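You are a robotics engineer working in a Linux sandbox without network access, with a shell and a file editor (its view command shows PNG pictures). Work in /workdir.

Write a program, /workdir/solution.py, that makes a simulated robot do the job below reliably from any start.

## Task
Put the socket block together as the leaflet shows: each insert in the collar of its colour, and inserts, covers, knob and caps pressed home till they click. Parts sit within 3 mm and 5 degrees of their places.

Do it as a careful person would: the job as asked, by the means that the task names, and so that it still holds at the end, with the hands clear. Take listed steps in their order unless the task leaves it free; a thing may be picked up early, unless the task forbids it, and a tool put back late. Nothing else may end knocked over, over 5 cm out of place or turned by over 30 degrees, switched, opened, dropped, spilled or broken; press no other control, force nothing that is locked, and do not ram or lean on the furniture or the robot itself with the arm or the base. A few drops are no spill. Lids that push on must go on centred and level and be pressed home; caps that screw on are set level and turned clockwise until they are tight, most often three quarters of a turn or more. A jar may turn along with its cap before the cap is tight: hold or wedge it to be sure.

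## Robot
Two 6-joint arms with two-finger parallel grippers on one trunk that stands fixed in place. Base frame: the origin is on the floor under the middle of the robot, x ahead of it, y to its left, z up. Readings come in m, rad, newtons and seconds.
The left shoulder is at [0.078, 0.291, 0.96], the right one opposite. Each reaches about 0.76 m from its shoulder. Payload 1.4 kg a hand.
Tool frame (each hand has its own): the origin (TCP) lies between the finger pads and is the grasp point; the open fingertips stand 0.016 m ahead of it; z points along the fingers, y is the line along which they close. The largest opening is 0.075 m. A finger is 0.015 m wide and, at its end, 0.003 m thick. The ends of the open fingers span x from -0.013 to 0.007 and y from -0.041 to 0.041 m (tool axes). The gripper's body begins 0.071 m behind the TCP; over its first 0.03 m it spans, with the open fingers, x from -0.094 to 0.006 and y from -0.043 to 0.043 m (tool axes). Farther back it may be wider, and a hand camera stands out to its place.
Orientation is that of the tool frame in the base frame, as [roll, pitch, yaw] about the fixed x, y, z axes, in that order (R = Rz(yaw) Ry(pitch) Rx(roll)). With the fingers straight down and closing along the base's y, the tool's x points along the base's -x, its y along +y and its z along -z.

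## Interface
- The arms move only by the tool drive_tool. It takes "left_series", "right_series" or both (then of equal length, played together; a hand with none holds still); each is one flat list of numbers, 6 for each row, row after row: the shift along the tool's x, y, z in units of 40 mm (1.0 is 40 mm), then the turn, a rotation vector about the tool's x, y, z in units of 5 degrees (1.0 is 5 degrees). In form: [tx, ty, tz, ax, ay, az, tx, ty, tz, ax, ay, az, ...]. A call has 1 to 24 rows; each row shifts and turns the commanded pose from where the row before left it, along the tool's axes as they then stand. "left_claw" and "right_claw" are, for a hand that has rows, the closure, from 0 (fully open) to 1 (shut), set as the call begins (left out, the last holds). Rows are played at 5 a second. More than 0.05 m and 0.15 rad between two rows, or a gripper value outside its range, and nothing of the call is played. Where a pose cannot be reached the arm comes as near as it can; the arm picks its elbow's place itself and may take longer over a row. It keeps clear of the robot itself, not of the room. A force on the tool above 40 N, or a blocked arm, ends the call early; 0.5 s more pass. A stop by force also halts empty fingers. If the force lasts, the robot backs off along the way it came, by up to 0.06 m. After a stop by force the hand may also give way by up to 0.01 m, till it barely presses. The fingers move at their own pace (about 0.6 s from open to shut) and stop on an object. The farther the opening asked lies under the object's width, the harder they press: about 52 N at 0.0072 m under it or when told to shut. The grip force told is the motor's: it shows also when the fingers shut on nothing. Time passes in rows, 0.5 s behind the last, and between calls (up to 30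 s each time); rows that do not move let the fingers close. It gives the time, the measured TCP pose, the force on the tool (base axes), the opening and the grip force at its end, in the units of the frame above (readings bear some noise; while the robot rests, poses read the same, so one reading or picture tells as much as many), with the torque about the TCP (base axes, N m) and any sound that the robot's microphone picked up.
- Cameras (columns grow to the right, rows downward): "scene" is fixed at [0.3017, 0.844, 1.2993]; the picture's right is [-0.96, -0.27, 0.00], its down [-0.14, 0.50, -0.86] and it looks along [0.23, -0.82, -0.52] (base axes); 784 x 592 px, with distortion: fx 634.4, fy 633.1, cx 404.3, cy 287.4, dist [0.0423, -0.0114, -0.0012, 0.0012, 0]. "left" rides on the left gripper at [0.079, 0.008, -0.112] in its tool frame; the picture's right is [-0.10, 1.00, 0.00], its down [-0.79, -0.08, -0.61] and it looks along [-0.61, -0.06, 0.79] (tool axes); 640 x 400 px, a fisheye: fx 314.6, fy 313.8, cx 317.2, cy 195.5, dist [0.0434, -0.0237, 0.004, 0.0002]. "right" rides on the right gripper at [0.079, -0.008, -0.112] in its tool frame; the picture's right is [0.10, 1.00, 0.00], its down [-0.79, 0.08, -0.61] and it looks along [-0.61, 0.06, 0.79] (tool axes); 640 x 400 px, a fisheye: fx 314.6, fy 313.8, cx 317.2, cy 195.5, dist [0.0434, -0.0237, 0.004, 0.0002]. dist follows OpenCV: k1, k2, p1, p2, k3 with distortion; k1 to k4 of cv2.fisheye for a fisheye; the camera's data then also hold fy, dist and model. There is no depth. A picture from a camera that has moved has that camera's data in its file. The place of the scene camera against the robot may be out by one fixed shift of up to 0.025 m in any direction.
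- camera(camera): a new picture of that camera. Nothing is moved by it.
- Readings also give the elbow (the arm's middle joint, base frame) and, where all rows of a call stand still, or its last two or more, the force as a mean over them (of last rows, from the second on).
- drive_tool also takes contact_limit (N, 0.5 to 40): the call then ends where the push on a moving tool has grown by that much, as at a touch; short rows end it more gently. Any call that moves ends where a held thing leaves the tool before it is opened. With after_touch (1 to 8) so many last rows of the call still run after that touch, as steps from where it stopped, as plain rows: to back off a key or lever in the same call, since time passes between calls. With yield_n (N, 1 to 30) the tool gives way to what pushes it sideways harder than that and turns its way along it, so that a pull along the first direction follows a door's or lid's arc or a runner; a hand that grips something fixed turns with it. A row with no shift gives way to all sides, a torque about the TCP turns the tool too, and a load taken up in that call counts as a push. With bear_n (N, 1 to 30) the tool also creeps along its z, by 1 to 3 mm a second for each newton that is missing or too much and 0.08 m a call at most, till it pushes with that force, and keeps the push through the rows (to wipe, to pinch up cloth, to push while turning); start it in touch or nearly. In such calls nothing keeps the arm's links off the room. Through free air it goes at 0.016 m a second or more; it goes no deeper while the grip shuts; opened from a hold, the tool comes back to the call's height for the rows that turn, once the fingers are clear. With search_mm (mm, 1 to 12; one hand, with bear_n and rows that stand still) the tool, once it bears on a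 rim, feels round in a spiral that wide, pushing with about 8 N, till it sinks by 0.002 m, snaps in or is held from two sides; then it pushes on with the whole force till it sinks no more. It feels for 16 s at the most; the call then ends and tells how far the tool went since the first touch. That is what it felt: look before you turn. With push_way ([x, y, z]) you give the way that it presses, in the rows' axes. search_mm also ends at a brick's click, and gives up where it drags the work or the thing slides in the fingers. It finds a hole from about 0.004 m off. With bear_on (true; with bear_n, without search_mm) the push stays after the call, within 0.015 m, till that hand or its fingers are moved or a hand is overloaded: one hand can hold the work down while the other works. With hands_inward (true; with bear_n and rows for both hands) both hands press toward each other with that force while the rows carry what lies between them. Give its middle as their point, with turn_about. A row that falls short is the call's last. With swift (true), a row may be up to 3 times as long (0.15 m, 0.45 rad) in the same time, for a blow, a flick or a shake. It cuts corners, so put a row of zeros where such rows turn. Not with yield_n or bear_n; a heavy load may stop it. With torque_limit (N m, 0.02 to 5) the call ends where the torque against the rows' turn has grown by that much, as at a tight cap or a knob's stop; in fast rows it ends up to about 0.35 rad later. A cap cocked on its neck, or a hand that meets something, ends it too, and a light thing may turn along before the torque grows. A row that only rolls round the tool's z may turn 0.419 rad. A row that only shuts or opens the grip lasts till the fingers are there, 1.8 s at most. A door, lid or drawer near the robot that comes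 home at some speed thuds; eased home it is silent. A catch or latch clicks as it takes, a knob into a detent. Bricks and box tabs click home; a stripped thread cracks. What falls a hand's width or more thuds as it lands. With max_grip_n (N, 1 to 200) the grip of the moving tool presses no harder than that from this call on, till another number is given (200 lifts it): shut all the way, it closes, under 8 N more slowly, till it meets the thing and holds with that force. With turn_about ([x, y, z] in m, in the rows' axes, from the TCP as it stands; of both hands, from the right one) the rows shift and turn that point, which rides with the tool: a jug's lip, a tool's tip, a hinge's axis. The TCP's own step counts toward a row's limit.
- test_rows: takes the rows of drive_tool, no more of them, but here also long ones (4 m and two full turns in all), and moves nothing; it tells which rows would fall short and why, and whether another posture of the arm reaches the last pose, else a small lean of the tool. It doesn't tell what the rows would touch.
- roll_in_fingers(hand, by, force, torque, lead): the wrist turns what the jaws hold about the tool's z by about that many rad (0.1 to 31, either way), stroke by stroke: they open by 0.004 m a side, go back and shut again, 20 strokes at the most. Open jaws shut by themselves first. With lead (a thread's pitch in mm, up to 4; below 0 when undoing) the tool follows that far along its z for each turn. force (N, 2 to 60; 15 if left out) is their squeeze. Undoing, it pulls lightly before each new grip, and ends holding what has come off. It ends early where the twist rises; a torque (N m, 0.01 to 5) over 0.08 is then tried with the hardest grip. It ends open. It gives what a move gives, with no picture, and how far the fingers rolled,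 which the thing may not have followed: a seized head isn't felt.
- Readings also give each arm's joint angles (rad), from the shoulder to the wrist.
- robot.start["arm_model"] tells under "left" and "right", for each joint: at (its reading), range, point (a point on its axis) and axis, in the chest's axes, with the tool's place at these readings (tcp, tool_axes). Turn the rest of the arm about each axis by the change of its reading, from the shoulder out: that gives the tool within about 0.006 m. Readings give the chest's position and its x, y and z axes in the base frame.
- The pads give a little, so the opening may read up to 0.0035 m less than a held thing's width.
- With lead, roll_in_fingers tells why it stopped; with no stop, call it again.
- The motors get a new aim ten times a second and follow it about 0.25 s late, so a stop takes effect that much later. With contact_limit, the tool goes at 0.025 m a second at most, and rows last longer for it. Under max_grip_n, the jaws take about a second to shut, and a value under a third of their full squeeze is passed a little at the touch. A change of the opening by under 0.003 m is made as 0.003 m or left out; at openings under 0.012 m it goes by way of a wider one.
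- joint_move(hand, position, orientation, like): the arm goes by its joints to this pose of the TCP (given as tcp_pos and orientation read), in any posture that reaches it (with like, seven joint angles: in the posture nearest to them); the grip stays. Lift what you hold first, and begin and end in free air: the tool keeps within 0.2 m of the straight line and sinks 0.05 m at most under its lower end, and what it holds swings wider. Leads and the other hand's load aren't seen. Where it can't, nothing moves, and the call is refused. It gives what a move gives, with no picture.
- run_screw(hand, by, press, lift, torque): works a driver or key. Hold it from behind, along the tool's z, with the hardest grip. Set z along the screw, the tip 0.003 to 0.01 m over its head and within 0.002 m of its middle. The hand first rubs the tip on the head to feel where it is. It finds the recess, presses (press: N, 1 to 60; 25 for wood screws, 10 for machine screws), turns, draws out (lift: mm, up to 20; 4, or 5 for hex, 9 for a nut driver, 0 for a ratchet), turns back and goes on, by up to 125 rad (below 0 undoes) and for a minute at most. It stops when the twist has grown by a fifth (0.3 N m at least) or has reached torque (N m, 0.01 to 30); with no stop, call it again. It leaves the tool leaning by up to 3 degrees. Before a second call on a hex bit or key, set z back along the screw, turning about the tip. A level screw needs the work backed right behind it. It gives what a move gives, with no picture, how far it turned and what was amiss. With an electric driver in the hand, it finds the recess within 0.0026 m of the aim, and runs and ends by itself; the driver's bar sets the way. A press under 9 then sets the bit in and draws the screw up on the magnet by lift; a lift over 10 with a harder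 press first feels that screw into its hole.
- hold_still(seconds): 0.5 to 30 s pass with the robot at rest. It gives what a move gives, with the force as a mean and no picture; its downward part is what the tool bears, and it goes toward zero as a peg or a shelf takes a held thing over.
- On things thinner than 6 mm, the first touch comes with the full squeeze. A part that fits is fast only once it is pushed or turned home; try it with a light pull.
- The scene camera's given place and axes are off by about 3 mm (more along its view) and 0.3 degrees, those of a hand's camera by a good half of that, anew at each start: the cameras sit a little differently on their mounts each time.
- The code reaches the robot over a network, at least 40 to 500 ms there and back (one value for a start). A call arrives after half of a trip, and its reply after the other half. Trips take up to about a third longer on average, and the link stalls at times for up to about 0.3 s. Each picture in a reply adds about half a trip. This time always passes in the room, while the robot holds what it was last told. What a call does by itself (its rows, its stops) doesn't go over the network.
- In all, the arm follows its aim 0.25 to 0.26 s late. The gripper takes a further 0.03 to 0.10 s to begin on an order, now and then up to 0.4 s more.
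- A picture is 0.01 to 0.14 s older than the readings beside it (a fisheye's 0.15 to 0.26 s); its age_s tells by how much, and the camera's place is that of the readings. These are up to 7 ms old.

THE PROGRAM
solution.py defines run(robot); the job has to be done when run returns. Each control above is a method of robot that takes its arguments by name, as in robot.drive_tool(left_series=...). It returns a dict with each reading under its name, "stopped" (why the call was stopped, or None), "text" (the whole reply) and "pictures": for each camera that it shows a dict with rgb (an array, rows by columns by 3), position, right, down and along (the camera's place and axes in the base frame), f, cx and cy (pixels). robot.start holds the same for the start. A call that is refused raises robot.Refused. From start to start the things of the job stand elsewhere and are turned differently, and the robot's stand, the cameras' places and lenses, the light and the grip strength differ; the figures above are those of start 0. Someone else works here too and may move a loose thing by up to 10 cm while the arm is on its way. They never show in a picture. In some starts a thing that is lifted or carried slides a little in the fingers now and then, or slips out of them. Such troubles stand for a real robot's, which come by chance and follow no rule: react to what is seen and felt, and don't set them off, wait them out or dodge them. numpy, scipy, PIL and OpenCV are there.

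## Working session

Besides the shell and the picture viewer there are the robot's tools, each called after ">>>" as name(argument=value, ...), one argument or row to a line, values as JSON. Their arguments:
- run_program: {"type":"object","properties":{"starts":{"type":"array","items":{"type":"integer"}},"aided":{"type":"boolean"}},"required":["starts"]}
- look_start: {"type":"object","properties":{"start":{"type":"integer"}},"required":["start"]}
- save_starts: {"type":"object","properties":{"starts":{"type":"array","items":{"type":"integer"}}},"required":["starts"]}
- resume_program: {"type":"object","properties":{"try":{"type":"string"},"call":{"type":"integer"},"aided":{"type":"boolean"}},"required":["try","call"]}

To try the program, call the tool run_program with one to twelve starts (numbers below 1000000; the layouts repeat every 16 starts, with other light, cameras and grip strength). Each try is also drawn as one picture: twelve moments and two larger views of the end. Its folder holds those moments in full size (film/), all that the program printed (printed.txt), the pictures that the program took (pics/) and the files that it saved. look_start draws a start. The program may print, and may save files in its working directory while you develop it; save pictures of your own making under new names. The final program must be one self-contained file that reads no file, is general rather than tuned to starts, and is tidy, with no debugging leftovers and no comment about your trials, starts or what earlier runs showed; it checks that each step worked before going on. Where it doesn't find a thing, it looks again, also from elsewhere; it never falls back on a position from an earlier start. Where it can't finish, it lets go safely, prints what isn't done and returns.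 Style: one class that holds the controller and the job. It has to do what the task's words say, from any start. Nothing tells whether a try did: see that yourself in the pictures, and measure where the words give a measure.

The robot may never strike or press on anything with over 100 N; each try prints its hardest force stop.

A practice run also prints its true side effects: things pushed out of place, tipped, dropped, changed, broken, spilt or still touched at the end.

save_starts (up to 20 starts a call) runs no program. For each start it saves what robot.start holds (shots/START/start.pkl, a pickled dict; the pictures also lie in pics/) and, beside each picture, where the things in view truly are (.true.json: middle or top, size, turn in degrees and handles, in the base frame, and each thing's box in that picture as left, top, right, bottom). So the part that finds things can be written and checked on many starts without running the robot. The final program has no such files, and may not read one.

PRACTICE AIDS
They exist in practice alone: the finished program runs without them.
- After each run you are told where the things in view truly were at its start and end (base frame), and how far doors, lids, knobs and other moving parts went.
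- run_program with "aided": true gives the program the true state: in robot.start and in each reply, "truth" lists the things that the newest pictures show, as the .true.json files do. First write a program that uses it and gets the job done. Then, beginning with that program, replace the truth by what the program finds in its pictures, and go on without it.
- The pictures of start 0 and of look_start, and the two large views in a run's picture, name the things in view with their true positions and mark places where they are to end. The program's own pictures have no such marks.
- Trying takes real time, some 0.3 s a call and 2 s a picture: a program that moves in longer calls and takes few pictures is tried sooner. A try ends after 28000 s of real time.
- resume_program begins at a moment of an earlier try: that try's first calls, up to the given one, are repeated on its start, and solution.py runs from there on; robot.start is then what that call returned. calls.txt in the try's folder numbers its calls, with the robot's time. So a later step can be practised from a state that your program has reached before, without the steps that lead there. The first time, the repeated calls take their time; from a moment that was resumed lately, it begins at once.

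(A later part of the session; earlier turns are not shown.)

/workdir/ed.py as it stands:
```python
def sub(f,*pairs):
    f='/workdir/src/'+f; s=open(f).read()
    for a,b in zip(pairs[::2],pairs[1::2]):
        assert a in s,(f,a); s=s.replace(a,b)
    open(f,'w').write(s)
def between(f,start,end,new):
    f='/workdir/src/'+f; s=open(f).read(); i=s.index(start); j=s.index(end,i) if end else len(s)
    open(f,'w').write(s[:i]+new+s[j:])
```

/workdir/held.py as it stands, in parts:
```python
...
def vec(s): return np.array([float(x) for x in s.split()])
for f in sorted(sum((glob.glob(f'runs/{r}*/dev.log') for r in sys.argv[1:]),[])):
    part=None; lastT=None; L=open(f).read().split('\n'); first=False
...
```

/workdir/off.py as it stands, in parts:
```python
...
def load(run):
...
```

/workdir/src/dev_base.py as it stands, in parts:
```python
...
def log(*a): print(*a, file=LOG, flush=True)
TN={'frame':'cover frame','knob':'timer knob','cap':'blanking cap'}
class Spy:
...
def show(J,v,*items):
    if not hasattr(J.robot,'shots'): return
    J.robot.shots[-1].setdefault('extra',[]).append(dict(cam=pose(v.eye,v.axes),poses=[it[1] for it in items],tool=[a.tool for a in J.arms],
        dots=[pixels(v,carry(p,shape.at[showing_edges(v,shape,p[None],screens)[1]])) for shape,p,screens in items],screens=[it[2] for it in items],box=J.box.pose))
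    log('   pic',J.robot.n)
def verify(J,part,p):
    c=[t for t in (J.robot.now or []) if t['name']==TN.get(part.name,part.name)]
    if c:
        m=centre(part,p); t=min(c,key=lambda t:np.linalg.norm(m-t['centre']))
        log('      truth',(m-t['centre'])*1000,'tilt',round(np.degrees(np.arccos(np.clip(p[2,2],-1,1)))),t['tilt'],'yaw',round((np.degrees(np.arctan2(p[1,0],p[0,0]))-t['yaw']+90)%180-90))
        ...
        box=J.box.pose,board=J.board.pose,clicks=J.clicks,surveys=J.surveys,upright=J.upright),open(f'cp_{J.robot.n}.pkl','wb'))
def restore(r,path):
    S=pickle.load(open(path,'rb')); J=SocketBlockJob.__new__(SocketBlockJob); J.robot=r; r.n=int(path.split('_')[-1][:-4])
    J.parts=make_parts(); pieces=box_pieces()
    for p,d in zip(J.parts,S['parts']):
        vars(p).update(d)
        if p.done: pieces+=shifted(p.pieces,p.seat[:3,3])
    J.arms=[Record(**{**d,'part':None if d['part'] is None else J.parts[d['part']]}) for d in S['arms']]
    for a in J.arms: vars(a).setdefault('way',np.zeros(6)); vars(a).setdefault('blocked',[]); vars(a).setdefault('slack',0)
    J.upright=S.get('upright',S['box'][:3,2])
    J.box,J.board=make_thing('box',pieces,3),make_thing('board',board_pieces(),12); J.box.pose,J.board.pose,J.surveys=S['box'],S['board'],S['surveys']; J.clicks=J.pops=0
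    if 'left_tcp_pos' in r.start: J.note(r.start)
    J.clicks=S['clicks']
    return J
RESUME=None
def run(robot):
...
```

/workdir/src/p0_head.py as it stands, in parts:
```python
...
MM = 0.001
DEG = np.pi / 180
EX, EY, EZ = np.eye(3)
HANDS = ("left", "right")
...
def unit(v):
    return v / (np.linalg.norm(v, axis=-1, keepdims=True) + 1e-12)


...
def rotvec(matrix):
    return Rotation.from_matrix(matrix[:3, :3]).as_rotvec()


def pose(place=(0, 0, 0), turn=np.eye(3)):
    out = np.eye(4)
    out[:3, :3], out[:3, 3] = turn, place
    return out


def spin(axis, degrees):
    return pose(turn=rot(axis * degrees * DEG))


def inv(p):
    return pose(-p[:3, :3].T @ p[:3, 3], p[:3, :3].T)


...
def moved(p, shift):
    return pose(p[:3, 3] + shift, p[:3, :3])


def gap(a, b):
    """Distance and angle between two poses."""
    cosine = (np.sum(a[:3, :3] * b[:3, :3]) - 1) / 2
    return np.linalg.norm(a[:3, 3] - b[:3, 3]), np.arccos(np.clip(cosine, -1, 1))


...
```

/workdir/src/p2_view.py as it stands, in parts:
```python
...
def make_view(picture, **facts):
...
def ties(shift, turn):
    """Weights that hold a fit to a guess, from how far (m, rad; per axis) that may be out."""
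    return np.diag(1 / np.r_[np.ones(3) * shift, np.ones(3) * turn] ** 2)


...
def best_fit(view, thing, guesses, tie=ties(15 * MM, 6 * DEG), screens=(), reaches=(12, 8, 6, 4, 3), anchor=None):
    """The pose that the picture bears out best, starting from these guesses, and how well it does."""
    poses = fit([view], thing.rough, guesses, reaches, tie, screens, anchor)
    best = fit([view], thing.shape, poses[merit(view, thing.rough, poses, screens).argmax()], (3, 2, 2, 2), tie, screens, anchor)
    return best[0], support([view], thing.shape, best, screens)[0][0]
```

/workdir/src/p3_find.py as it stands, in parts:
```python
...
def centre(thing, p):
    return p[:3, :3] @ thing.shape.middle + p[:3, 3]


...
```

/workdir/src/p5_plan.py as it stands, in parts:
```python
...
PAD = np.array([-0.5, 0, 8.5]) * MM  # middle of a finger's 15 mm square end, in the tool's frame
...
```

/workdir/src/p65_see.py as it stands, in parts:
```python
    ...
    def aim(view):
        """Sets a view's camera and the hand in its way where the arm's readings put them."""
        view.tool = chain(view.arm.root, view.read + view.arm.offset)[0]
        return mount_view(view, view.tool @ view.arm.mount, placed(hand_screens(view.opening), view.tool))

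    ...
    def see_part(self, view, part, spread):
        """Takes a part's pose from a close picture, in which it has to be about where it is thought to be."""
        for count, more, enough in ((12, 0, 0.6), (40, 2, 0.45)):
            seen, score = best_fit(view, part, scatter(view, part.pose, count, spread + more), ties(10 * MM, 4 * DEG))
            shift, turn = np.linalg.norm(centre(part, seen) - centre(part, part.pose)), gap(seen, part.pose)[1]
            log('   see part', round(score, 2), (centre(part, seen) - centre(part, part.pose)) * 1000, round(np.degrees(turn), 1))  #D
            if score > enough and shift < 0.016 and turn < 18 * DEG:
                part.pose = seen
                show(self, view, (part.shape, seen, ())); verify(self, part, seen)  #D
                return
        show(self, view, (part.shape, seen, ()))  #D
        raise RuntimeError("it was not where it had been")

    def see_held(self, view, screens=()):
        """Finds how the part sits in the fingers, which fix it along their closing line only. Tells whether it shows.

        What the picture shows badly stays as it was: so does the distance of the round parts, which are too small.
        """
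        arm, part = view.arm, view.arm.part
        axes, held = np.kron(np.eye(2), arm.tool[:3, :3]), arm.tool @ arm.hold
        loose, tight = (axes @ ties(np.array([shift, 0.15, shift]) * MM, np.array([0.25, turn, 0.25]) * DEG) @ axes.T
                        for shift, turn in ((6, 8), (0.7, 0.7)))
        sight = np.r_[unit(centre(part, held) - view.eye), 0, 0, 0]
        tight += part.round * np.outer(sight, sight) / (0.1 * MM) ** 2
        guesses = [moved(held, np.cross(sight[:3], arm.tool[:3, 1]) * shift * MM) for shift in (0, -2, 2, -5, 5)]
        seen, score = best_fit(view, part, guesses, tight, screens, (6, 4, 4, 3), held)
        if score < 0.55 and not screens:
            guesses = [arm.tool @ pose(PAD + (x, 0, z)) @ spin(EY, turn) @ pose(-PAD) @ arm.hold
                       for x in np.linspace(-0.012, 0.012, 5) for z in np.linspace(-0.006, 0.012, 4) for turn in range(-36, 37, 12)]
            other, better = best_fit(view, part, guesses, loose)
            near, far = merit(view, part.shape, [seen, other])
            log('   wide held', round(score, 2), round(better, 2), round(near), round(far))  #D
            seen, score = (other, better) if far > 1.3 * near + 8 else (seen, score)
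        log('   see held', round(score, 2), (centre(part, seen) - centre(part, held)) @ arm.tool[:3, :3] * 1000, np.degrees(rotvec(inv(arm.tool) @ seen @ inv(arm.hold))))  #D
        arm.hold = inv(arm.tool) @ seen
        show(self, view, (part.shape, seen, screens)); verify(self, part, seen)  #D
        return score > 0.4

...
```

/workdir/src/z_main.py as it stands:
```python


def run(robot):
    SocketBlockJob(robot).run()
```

View /workdir/v/s.png

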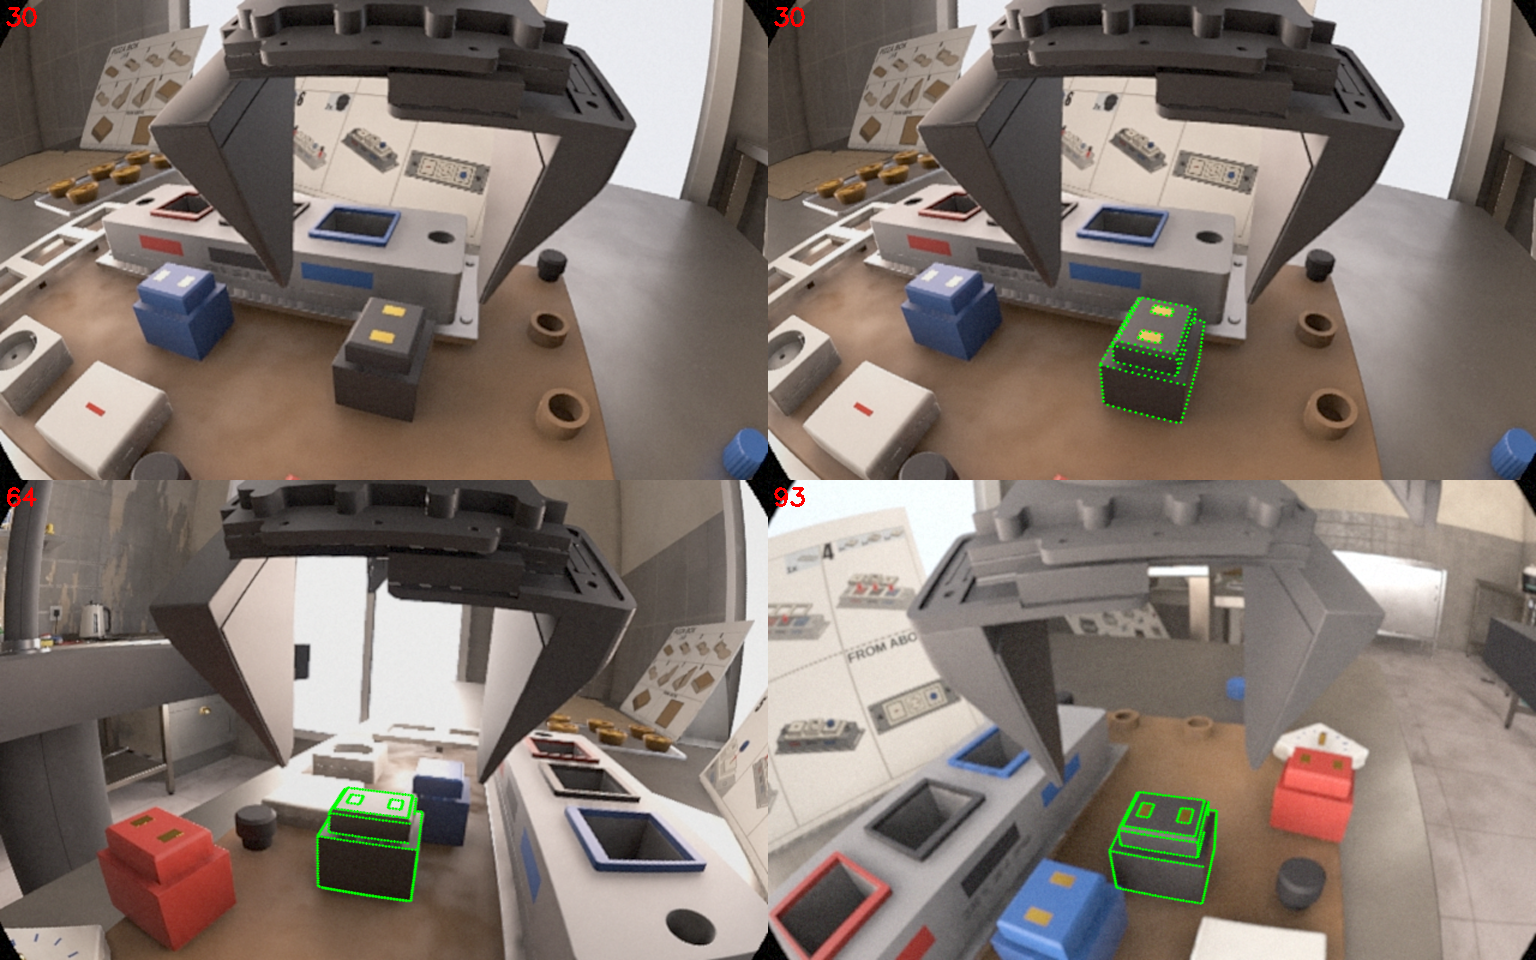

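```bash
cd /workdir && cat > rep.py <<'E'
"""Replays of full runs: job from a checkpoint, views of recorded pictures."""
from off import *
import re
TN={'frame':'cover frame','knob':'timer knob','cap':'blanking cap'}
_d=open('/workdir/src/dev_base.py').read(); exec(_d[_d.index('def restore'):_d.index('RESUME=None')])
class Run:
    def __init__(s,name):
        s.dir=sorted(glob.glob(f'/workdir/runs/{name}'))[0]; s.name=name; s.st,S=load(s.dir); s.S={x.n:x for x in S}
        s.cps=sorted(int(f.split('_')[-1][:-4]) for f in glob.glob(s.dir+'/cp_*.pkl')); s.log=open(s.dir+'/dev.log').read().split('\n')
    def job(s,n):
        return restore(Record(start={}),f'{s.dir}/cp_{max(c for c in s.cps if c<n or c==s.cps[0])}.pkl')
    def view(s,J,n):
        x=s.S[n]; arm=J.arms[HANDS.index(x.hand)]; v=J.aim(make_view(x.pic,arm=arm,read=x.q,opening=x.opening,truth=x.truth,n=n)); arm.tool=v.tool; arm.opening=x.opening
        return v
    def events(s):
        """(kind, part name, pic number, recorded pose, line)"""
        count={}; kind=None; part=None; out=[]
        for i,l in enumerate(s.log):
            t=l.strip()
            if t.startswith('PART'): part=t[5:].rsplit(' ',1)[0]
            if t.startswith('closed'): out.append(('closed',part,0,None,t))
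            for k in ('see held','see box','see part','sits'):
                if t.startswith(k): kind,line=k,(s.log[i-1].strip()+' ' if 'wide held' in s.log[i-1] else '')+t
            if t.startswith('pic '):
                n=int(t[4:]); c=count[n]=count.get(n,-1)+1
                if s.log[i+1].strip().startswith('inspect'): kind,line='inspect',s.log[i+1].strip()
                out.append((kind,part,n,s.S[n].extra[c]['poses'][0],line))
        return out
def tilt(p): return np.degrees(np.arccos(np.clip(p[2,2],-1,1)))
def true_of(v,part,p):
    c=[t for t in v.truth if t['name']==TN.get(part.name,part.name)]
    return min(c,key=lambda t:np.linalg.norm(centre(part,p)-t['centre'])) if c else None
RUNS=[os.path.basename(d) for d in sorted(glob.glob('/workdir/runs/03[2-9]_start*')+glob.glob('/workdir/runs/04*_start*')) if os.path.exists(d+'/cp_28.pkl')]
E
cat > par2.sh <<'E'
#!/bin/bash
export OMP_NUM_THREADS=1 OPENBLAS_NUM_THREADS=1
(python3 $1 0 ${@:2} > /tmp/a.txt 2>&1 &  python3 $1 1 ${@:2} > /tmp/b.txt 2>&1; wait); cat /tmp/a.txt /tmp/b.txt
E
chmod +x par2.sh
cat > /tmp/e.py <<'E'
from ed import *
between('p65_see.py','    def see_held','    def gauge','''    def see_held(self, view, screens=()):
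        """Finds how the part sits in the fingers, which fix it along their closing line only. Tells whether it shows.

        What the picture shows badly stays as it was: so does the distance of the round parts, which are too small.
        That the part has slid far is believed only if the picture leaves no doubt of it.
        """
        arm, part = view.arm, view.arm.part
        axes, held = np.kron(np.eye(2), arm.tool[:3, :3]), arm.tool @ arm.hold
        tight, loose = (axes @ ties(np.array([shift, 0.15, shift]) * MM, np.array([0.25, turn, 0.25]) * DEG) @ axes.T
                        for shift, turn in ((0.7, 0.7), (3, 1.5)))
        sight = np.r_[unit(centre(part, held) - view.eye), 0, 0, 0]
        ranged = part.round * np.outer(sight, sight) / (0.1 * MM) ** 2
        across = np.cross(sight[:3], arm.tool[:3, 1]) * MM
        seen, score = best_fit(view, part, [moved(held, k * across) for k in (0, -2, 2)], tight + ranged, screens, (6, 4, 4, 3), held)
        if score < 0.45 and not screens:
            guesses = [moved(held, k * across + more * MM * sight[:3]) for k in range(-12, 13, 3) for more in (-6, 0, 6)[part.round::1 + part.round]]
            other, better = best_fit(view, part, guesses, loose + ranged, reaches=(8, 6, 4, 3), anchor=held)
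            log('   wide held', round(score, 2), round(better, 2))  #D
            seen, score = (other, better) if better > max(score + 0.22, 0.55) else (seen, score)
        log('   see held', round(score, 2), (centre(part, seen) - centre(part, held)) @ arm.tool[:3, :3] * 1000, np.degrees(rotvec(inv(arm.tool) @ seen @ inv(arm.hold))))  #D
        arm.hold = inv(arm.tool) @ seen
        show(self, view, (part.shape, seen, screens)); verify(self, part, seen)  #D
        return score > 0.3

''')
E
PYTHONPATH=. python3 /tmp/e.py
cat > t40.py <<'E'
# in-hand tracking with and without slides
from rep import *
rng=np.random.default_rng(0); res={}
for name in RUNS[int(sys.argv[1])::2]:
    R=Run(name); eps=[]
    for e in R.events():
        if e[0]=='closed': eps.append([])
        if e[0]=='see held' and eps: eps[-1].append(e)
    for ep in eps:
        if len(ep)<3: continue
        J=R.job(ep[1][2]); arm=[a for a in J.arms if a.part][0]; part=arm.part
        V=[R.view(J,e[2]) for e in ep[:3]]; t=true_of(V[0],part,ep[0][3])
        if t is None or abs(tilt(ep[0][3])-t['tilt'])>5: continue
        ref=inv(V[0].tool)@ep[0][3]
        def go(h):
            arm.hold=h
            for v in V[1:]: arm.tool=v.tool; ok=J.see_held(v)
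            return arm.hold,ok
        h0,ok=go(ref); d=lambda a,b:(np.linalg.norm(centre(part,a)-centre(part,b))*1000,np.degrees(gap(a,b)[1]))
        e=d(h0,ref)
        if e[0]>1.8 or e[1]>1.5 or not ok: print(name,part.name,ep[1][2],'drift %.1f %.1f'%e,ok)
        row=[]
        for s,r in ((3,0),(6,0),(10,0),(3,5),(5,10)):
            a=rng.uniform(0,6.28); h=pose(PAD+s*MM*np.array([np.cos(a),0,np.sin(a)]))@spin(EY,r*rng.choice([-1,1]))@pose(-PAD)@h0
            h,ok=go(h); row.append(d(h,h0)+(ok,))
        res.setdefault('round' if part.round else part.name.split()[-1],[]).append(row)
for k,v in res.items():
    v=np.array(v,float); good=(v[...,0]<2.5)&(v[...,1]<3); print(k,len(v),'good',good.mean(0),'median',np.median(v[...,0],0),'bad but ok',(~good&(v[...,2]>0)).mean(0))
E
time ./par2.sh t40.py
```

```text
033_start42 cap 569 drift 0.9 0.1 False
insert 18 good [0.94 0.89 1.   0.44 0.  ] median [0.17 0.07 0.05 1.04 2.86] bad but ok [0.06 0.11 0.   0.56 0.89]
frame 8 good [1.   0.75 0.88 0.12 0.  ] median [0.04 0.04 0.04 3.43 4.01] bad but ok [0.   0.25 0.12 0.88 1.  ]
cover 19 good [0.95 0.58 0.84 0.37 0.  ] median [0.48 0.72 0.22 1.89 4.76] bad but ok [0.05 0.42 0.16 0.63 0.79]
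round 21 good [0.43 0.33 0.05 0.05 0.  ] median [2.59 5.3  9.86 1.99 5.2 ] bad but ok [0.52 0.29 0.24 0.86 0.38]
032_start11 switch cover 275 drift 1.8 0.1 True
insert 18 good [1.   0.78 0.94 0.33 0.  ] median [0.1  0.04 0.03 0.97 3.09] bad but ok [0.   0.22 0.06 0.67 0.89]
frame 6 good [1.   1.   0.67 0.5  0.  ] median [0.03 0.03 0.05 1.71 4.4 ] bad but ok [0.   0.   0.33 0.5  1.  ]
cover 17 good [1.   0.53 0.65 0.41 0.  ] median [0.45 0.58 0.49 1.44 5.3 ] bad but ok [0.   0.41 0.18 0.59 0.94]
round 12 good [0.67 0.58 0.17 0.   0.  ] median [1.99 2.06 9.34 2.61 3.93] bad but ok [0.33 0.25 0.25 0.92 0.75]
real	2m30.153s
user	3m52.755s
sys	0m2.235s
```

```bash
cd /workdir && ls && wc -l src/*.py && cat build.sh && cat src/p65_see.py
```

```text
__pycache__
build.sh
core.py
dev.log
devlib.py
dims.py
ed.py
fake.py
held.py
lg.sh
off.py
old_core.py
par.sh
par2.sh
pics
pl.sh
pv.py
pz.py
rel.py
rep.py
runs
shots
sm.sh
solution.py
src
start0
sv.py
t1.py
t10.py
t11.py
t12.py
t13.py
t14.py
t15.py
t16.py
t17.py
t18.py
t19.py
t2.py
t20.py
t21.py
t22.py
t23.py
t24.py
t25.py
t26.py
t27.py
t28.py
t29.py
t3.py
t30.py
t31.py
t32.py
t33.py
t34.py
t35.py
t36.py
t37.py
t38.py
t4.py
t40.py
t5.py
t6.py
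t7.py
t8.py
t9.py
tools_truth.py
v
vs.py
vv.py
x1.py
x2.py
x3.py
x4.py
xl.sh
   66 src/dev_base.py
   68 src/p0_head.py
  113 src/p1_shape.py
   73 src/p1b_parts.py
  193 src/p2_view.py
  162 src/p3_find.py
  158 src/p4_arm.py
  115 src/p5_plan.py
  168 src/p60_job.py
  291 src/p65_see.py
  325 src/p70_work.py
    4 src/z_main.py
 1736 total
#!/bin/bash
# build.sh dev [checkpoint.pkl nparts] | build.sh final
cd /workdir
if [ "$1" = final ]; then cat src/p[0-9]*.py src/z_main.py | grep -v '#D$' > solution.py
else cat src/p[0-9]*.py src/dev_base.py > solution.py; [ -n "$2" ] && echo "RESUME='$(realpath $2)'; RESUME_PARTS=${3:-10}" >> solution.py; fi
python3 -m py_compile solution.py

    # ------------------------------------------------------------ looking

    def look(self, arm):
        picture = self.robot.camera(camera=arm.name)["pictures"][arm.name]
        return self.aim(make_view(picture, arm=arm, read=arm.read, opening=arm.opening))

    @staticmethod
    def aim(view):
        """Sets a view's camera and the hand in its way where the arm's readings put them."""
        view.tool = chain(view.arm.root, view.read + view.arm.offset)[0]
        return mount_view(view, view.tool @ view.arm.mount, placed(hand_screens(view.opening), view.tool))

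    def survey(self):
        """Pictures of the whole work area from both hands, each time from somewhat other places."""
        views, other = [], self.surveys % 3
        self.surveys += 1
        for arm in self.arms:
            for x, y, z, heading, lean in SURVEY:
                self.travel(arm, pose((x - 0.015 * other, y * arm.side, z), hand_turn((heading + 10 * other) * arm.side, lean)))
                views.append(self.look(arm))
        return views

    def peek(self, spot, distance, seen_from, skip=None):
        """A slanting picture of a spot from about that far, from another side than those in `seen_from`."""
        arms = [arm for arm in self.arms if arm.part] or self.arms
        ways = list(itertools.product(range(-135, 136, 15), (-10, 10, 25, 40), (0, 0.03, 0.07)))
        tools = np.array([pose(spot, hand_turn(heading, lean)) @ pose(-CAMERA_AT - (distance + more) * CLEAR_SIGHT)
                          for heading, lean, more in ways])
        sights, crates = unit(carry(tools, CAMERA_AT[None])[:, 0] - spot), self.crates(skip)
        room = clearance(spot + sights[:, None] * np.linspace(0.03, 0.14, 12)[:, None], crates, 0)
        costs = np.array([10 * more + 0.02 * abs(lean - 24) for _, lean, more in ways]) + 2 * np.clip(1 - room / 0.02, 0, 1.5)
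        costs += sum(np.exp(8 * (sights @ sight - 1)) for sight in seen_from)
        lowered = pose(-0.012 * EZ) @ tools
        costs = np.array([costs + hand_costs(arm, lowered, crates, arm.opening) + 0.3 * arm.parked for arm in arms])
        if np.isinf(costs.min()):
            raise RuntimeError("no hand gets near enough to look")
        a, k = np.unravel_index(costs.argmin(), costs.shape)
        seen_from.append(sights[k])
        self.travel(arms[a], tools[k])
        return self.look(arms[a])

    # ------------------------------------------------------------ finding the box and the board

    def find_box(self, views):
        """Finds the empty box by its red and blue collars. Gives each view that shows it well, with its pose there."""
        best, sightings = 0, []
        for view in views:
            if guesses := box_guesses(view):
                seen, score = best_fit(view, self.box, np.vstack([scatter(view, guess, 5, 1.5) for guess in guesses]))
                if (merit := (score - 0.4) * support([view], self.box.shape, seen)[1][0]) > best:
                    self.box.pose, best = seen, merit
        for view in views if best else []:
            if support([view], self.box.shape, self.box.pose)[1][0] > 100:
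                seen, score = best_fit(view, self.box, scatter(view, self.box.pose, 30, 2.5))
                if score > 0.5 and support([view], self.box.shape, seen)[1][0] > 150:
                    sightings.append((view, seen))
        return sightings

    def calibrate(self, sightings):
        """Corrects each arm's joint readings and footing so that all views agree on one box, standing on the board."""
        first = self.box.pose
        seen_from = [(view, inv(view.tool) @ seen) for view, seen in sightings]

        def adopt(x):
            for arm, (offset, footing) in zip(self.arms, x[6:].reshape(2, 2, 6)):
                arm.offset, arm.root = offset, arm.told_root @ pose(footing[:3], rot(footing[3:]))
            self.box.pose = pose(first[:3, 3] + x[:3], rot(x[3:6]) @ first[:3, :3])

        def misfits(x):
            adopt(x)
            box = self.box.pose
            out = [[(box[2, 3] - 0.02 * box[2, 1] - TABLE_TOP - BOARD_THICK) / MM, box[2, 0] / (0.3 * DEG)]]
            for view, seen in seen_from:
                seen = chain(view.arm.root, view.read + view.arm.offset)[0] @ seen
                out += [(seen - box)[:3, 3] / (1.5 * MM), rotvec(seen @ inv(box)) / (0.3 * DEG)]
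            for arm in self.arms:
                reads = np.array([arm.read] + [view.read for view, _ in seen_from if view.arm is arm])
                out += [(chain(arm.root, reads + arm.offset)[0] - chain(arm.told_root, reads)[0])[:, :3, 3].mean(0) / (4 * MM),
                        arm.offset / JOINT_DOUBT, (rotvec(arm.root) - FOOTING_TILT) / FOOTING_DOUBT]
            return np.concatenate(out)

        adopt(least_squares(misfits, np.zeros(30), loss="soft_l1").x)
        self.upright = self.box.pose[:3, 2]
        self.note(self.reply)

    def find_board(self, views):
        screens = placed(self.box.shape.solids[:2], self.box.pose, 3 * MM)
        paints = overhead(views, FIELD + BOARD_THICK * EZ, screens)
        under_box = np.linalg.norm(FIELD - self.box.pose[:3, 3], axis=-1) < 0.15
        (cell, yaw), = likely_places(paints, self.board.shape, 1, under_box)
        guess = pose(FIELD[cell]) @ spin(EZ, yaw)
        guess = guess @ spin(EZ, 180 * (guess[:3, 0] @ self.box.pose[:3, 0] < 0))
        guesses = [guess @ pose((x, y, 0)) for x in np.linspace(-0.045, 0.045, 7) for y in (-0.015, 0, 0.015)]
        level = ties(np.array([30, 30, 0.01]) * MM, np.array([0.01, 0.01, 5]) * DEG)
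        poses = fit(views, self.board.shape, guesses, (12, 8, 6, 6), level, screens)
        self.board.pose = poses[support(views, self.board.shape, poses, screens, 2)[0].argmax()]

    def get_bearings(self):
        views = []
        for _ in range(3):
            views += self.survey()
            sightings = self.find_box(views)
            log('sightings', [view.arm.name[0] for view, _ in sightings])  #D
            if all(sum(view.arm is arm for view, _ in sightings) >= 2 for arm in self.arms):
                break
        if not sightings:
            raise RuntimeError("the box is not to be seen")
        self.calibrate(sightings)
        views = [self.aim(view) for view in views]
        self.find_board(views)
        self.find_parts(views, self.parts)

    def held_screens(self, arm):
        return placed(arm.part.shape.solids, arm.tool @ arm.hold, MM) if arm.part else []

    def see_box(self, view):
        """Takes the box's pose from a close picture. If it has gone from its place, looks for it from farther off.

        The box is taken to lean as it did before, unless the picture clearly shows that it has rocked.
        """
        screens, tie = self.held_screens(view.arm), ties(8 * MM, np.array([0.3, 0.3, 1.5]) * DEG)
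        anchor = pose(self.box.pose[:3, 3], swing(self.box.pose[:3, 2], self.upright) @ self.box.pose[:3, :3])
        seen, score = best_fit(view, self.box, scatter(view, anchor, 8, 1.2), tie, screens, anchor=anchor)
        log('   see box', round(score, 2), (seen - self.box.pose)[:3, 3] * 1000, np.degrees(rotvec(seen @ inv(anchor))))  #D
        if score < 0.62:
            rocked = np.vstack([scatter(view, anchor @ spin(EX, turn), 14, 2.5) for turn in (-5, 0, 5)])
            fits = [(seen, score), best_fit(view, self.box, scatter(view, anchor, 25, 3), tie, screens, anchor=anchor),
                    best_fit(view, self.box, rocked, ties(8 * MM, 3 * DEG), screens)]
            merits = merit(view, self.box.shape, [p for p, _ in fits], screens)
            seen, score = fits[np.argmax(merits * [1, 1, 0.85] - [0, 0, 5])]
            log('      wide', merits, round(score, 2), (seen - self.box.pose)[:3, 3] * 1000, np.degrees(rotvec(seen @ inv(anchor))))  #D
        show(self, view, (self.box.shape, seen, screens))  #D
        if score > 0.47:
            steady = seen[:3, 2] @ self.upright > np.cos(1.5 * DEG)
            self.box.pose, self.upright = seen, unit(4 * steady * self.upright + seen[:3, 2])
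            return
        shifts, seen_from = np.linspace(-0.11, 0.11, 11), []
        guesses = [moved(self.box.pose, (x, y, 0)) @ spin(EZ, yaw) for x in shifts for y in shifts for yaw in (-15, 0, 15)]
        for _ in range(3):
            view = self.peek(centre(self.box, self.box.pose), 0.3, seen_from)
            seen, score = best_fit(view, self.box, guesses, screens=self.held_screens(view.arm))
            log('   refind box', round(score, 2), (seen - self.box.pose)[:3, 3] * 1000)  #D
            if score > 0.5:
                self.box.pose, self.upright = seen, seen[:3, 2]
                break
        raise RuntimeError("the box was not where it had been")

    # ------------------------------------------------------------ finding the parts

    def under(self, points, box=False):
        """The places right under the points on the table, the board or, if asked, the box."""
        on_board, on_box = ((np.abs(carry(inv(thing.pose), points)) < thing.shape.half - 3 * MM)[..., :2].all(-1)
                            for thing in (self.board, self.box))
        heights = TABLE_TOP + np.maximum(BOARD_THICK * on_board, (BOARD_THICK + COLLAR_TOP * MM) * on_box * box)
        return points * [1, 1, 0] + heights.reshape(*points.shape[:-1], 1) * EZ

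    def grounded(self, part, seen, eye):
        """A seen pose, moved along the line of sight so that the part neither sinks in nor just hovers."""
        points, sight = carry(seen, part.shape.points), centre(part, seen) - eye
        height = (points - self.under(points))[:, 2].min()
        return moved(seen, -sight / sight[2] * height * (height < 5 * MM))

    def screens(self, skip=None):
        """Solids round the box and the loose parts whose places are known."""
        out = placed(self.box.shape.solids[:2], self.box.pose, MM)
        for part in self.parts:
            if part.pose is not None and part is not skip:
                out += placed([part.shape.bounds], part.pose, MM)
        return out

    def share_out(self, parts, finds):
        """Gives the parts the best of the finds, no two in one place. Tells the scores."""
        scores = []
        for part in parts:
            part.pose = None
        for name, found in sorted(finds, key=lambda find: -find[1].gain * abs(find[1].score)):
            part = next((part for part in parts if part.name == name and part.pose is None), None)
            taken = [centre(other, self.box.pose @ other.seat if other.done else other.pose)
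                     for other in self.parts if other.done or other.pose is not None]
            if part and found.score > 0.24 and all(np.linalg.norm(centre(part, found.pose) - c) > 0.016 for c in taken):
                part.pose = self.grounded(part, found.pose, found.eye)
                scores.append(found.score)
                part.found = found  #D
        return scores

    def find_parts(self, views, wanted, on_box=False):
        """Finds what it can of the wanted parts, the large ones first, so that they can be left out of the search."""
        floor = self.under(FIELD, on_box)
        self.share_out(wanted, [])
        for _, alike in itertools.groupby(sorted(wanted, key=lambda p: -p.shape.half[0]), lambda p: p.shape.half[0]):
            alike, screens, finds = list(alike), self.screens(), []
            paints = overhead(views, floor + alike[0].shape.middle, screens)
            free = ~ray_hits(screens, floor, 100 * EZ)[0]
            places = {part.name: (part, likely_places(paints, part.shape, 8, free)) for part in alike}
            for rank in range(8):
                finds += [(name, recognise(views, part, lies(part, floor[cell], yaw), screens))
                          for name, (part, ranked) in places.items() for cell, yaw in ranked[rank:rank + 1]]
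                if sum(score > 0.36 for score in self.share_out(alike, finds)) == len(alike):
                    break
        log('found', [(part.name, part.pose is not None and round(part.found.score, 2)) for part in wanted])  #D

    def sits_in(self, view, part, seat, enough):
        """Whether the picture shows the part well into this seat."""
        self.see_box(view)
        home = self.box.pose @ seat
        guesses = [home @ pose(height * EZ) for height in np.arange(0, part.joint.entry + 2 * MM, 2 * MM)]
        tie = ties(np.array([0.1, 0.1, 10]) * MM, np.array([0.3, 0.3, 0.1]) * DEG)
        seen, score = best_fit(view, part, guesses, tie, self.box_screens(), (4, 3, 2), home)
        log('   sits', round(score, 2), (inv(home) @ seen)[:3, 3] * 1000); show(self, view, (part.shape, seen, ()))  #D
        return score > enough and self.seat_of(part, seen) is not None

    def inspect(self, part, seen_from, enough):
        """Looks from close by at where a part is thought to be, and takes over how it lies. Tells whether it is there."""
        middle = centre(part, part.pose)
        view = self.peek(middle, 0.19, seen_from, part)
        for seat in self.free_seats(part):
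            if np.linalg.norm(centre(part, self.box.pose @ seat) - middle) < 0.06 and self.sits_in(view, part, seat, 0.42):
                part.seat, part.pose = seat, self.box.pose @ seat
                return True
        foot = np.r_[middle[:2], carry(part.pose, part.shape.points)[:, 2].min()]
        found = recognise([view], part, np.vstack([[part.pose], lies(part, foot, 0)]), self.screens(part))
        show(self, view, (part.shape, found.pose, ())); log('   inspect', round(found.score, 2), (centre(part, found.pose) - middle) * 1000, 'tilt', round(np.degrees(np.arccos(found.pose[2, 2])))); verify(self, part, found.pose)  #D
        if found.score > enough:
            seen = min(found.pose @ part.looks, key=lambda p: gap(p, part.pose)[1])
            part.pose = self.grounded(part, seen, view.eye)
        return found.score > enough

    def locate(self, part):
        """Makes sure of how a part lies. If it has gone, looks round its last place, and then everywhere."""
        seen_from = []
        for turn, enough in enumerate((0.42, 0.36, 0.3, 0.27, 0.24, 0.24)):
            last = part.pose
            if last is not None and self.inspect(part, seen_from, enough):
                return
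            if last is not None and turn % 3 == 0:
                views, wanted = [self.peek(centre(part, last), 0.3, seen_from, part) for _ in range(2)], [part]
            else:
                views, wanted = self.survey(), [other for other in self.parts if not other.done]
            self.find_parts(views, wanted)
            if part.pose is None:
                self.find_parts(views, [part], on_box=True)
            if part.pose is None:
                part.pose = last
        raise LookupError("it is nowhere to be seen")

    def see_part(self, view, part, spread):
        """Takes a part's pose from a close picture, in which it has to be about where it is thought to be."""
        for count, more, enough in ((12, 0, 0.6), (40, 2, 0.45)):
            seen, score = best_fit(view, part, scatter(view, part.pose, count, spread + more), ties(10 * MM, 4 * DEG))
            shift, turn = np.linalg.norm(centre(part, seen) - centre(part, part.pose)), gap(seen, part.pose)[1]
            log('   see part', round(score, 2), (centre(part, seen) - centre(part, part.pose)) * 1000, round(np.degrees(turn), 1))  #D
            if score > enough and shift < 0.016 and turn < 18 * DEG:
                part.pose = seen
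                show(self, view, (part.shape, seen, ())); verify(self, part, seen)  #D
                return
        show(self, view, (part.shape, seen, ()))  #D
        raise RuntimeError("it was not where it had been")

    def see_held(self, view, screens=()):
        """Finds how the part sits in the fingers, which fix it along their closing line only. Tells whether it shows.

        What the picture shows badly stays as it was: so does the distance of the round parts, which are too small.
        That the part has slid far is believed only if the picture leaves no doubt of it.
        """
        arm, part = view.arm, view.arm.part
        axes, held = np.kron(np.eye(2), arm.tool[:3, :3]), arm.tool @ arm.hold
        tight, loose = (axes @ ties(np.array([shift, 0.15, shift]) * MM, np.array([0.25, turn, 0.25]) * DEG) @ axes.T
                        for shift, turn in ((0.7, 0.7), (3, 1.5)))
        sight = np.r_[unit(centre(part, held) - view.eye), 0, 0, 0]
        ranged = part.round * np.outer(sight, sight) / (0.1 * MM) ** 2
        across = np.cross(sight[:3], arm.tool[:3, 1]) * MM
        seen, score = best_fit(view, part, [moved(held, k * across) for k in (0, -2, 2)], tight + ranged, screens, (6, 4, 4, 3), held)
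        if score < 0.45 and not screens:
            guesses = [moved(held, k * across + more * MM * sight[:3]) for k in range(-12, 13, 3) for more in (-6, 0, 6)[part.round::1 + part.round]]
            other, better = best_fit(view, part, guesses, loose + ranged, reaches=(8, 6, 4, 3), anchor=held)
            log('   wide held', round(score, 2), round(better, 2))  #D
            seen, score = (other, better) if better > max(score + 0.22, 0.55) else (seen, score)
        log('   see held', round(score, 2), (centre(part, seen) - centre(part, held)) @ arm.tool[:3, :3] * 1000, np.degrees(rotvec(inv(arm.tool) @ seen @ inv(arm.hold))))  #D
        arm.hold = inv(arm.tool) @ seen
        show(self, view, (part.shape, seen, screens)); verify(self, part, seen)  #D
        return score > 0.3

    def gauge(self, view, rim):
        """Corrects the distance of a held part from the camera, now that it is known to rest on this rim."""
        arm, up = view.arm, rim[:3, 2]
        held = arm.tool @ arm.hold
        height, sight = -(inv(held) @ rim)[2, 3], unit(centre(arm.part, held) - view.eye)
        if abs(height) < 4.5 * MM:
            arm.hold = inv(arm.tool) @ moved(held, 0.8 * sight * height / max(-sight @ up, 0.4))
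        log('   gauge', round(height * 1000, 1), sight)  #D
```

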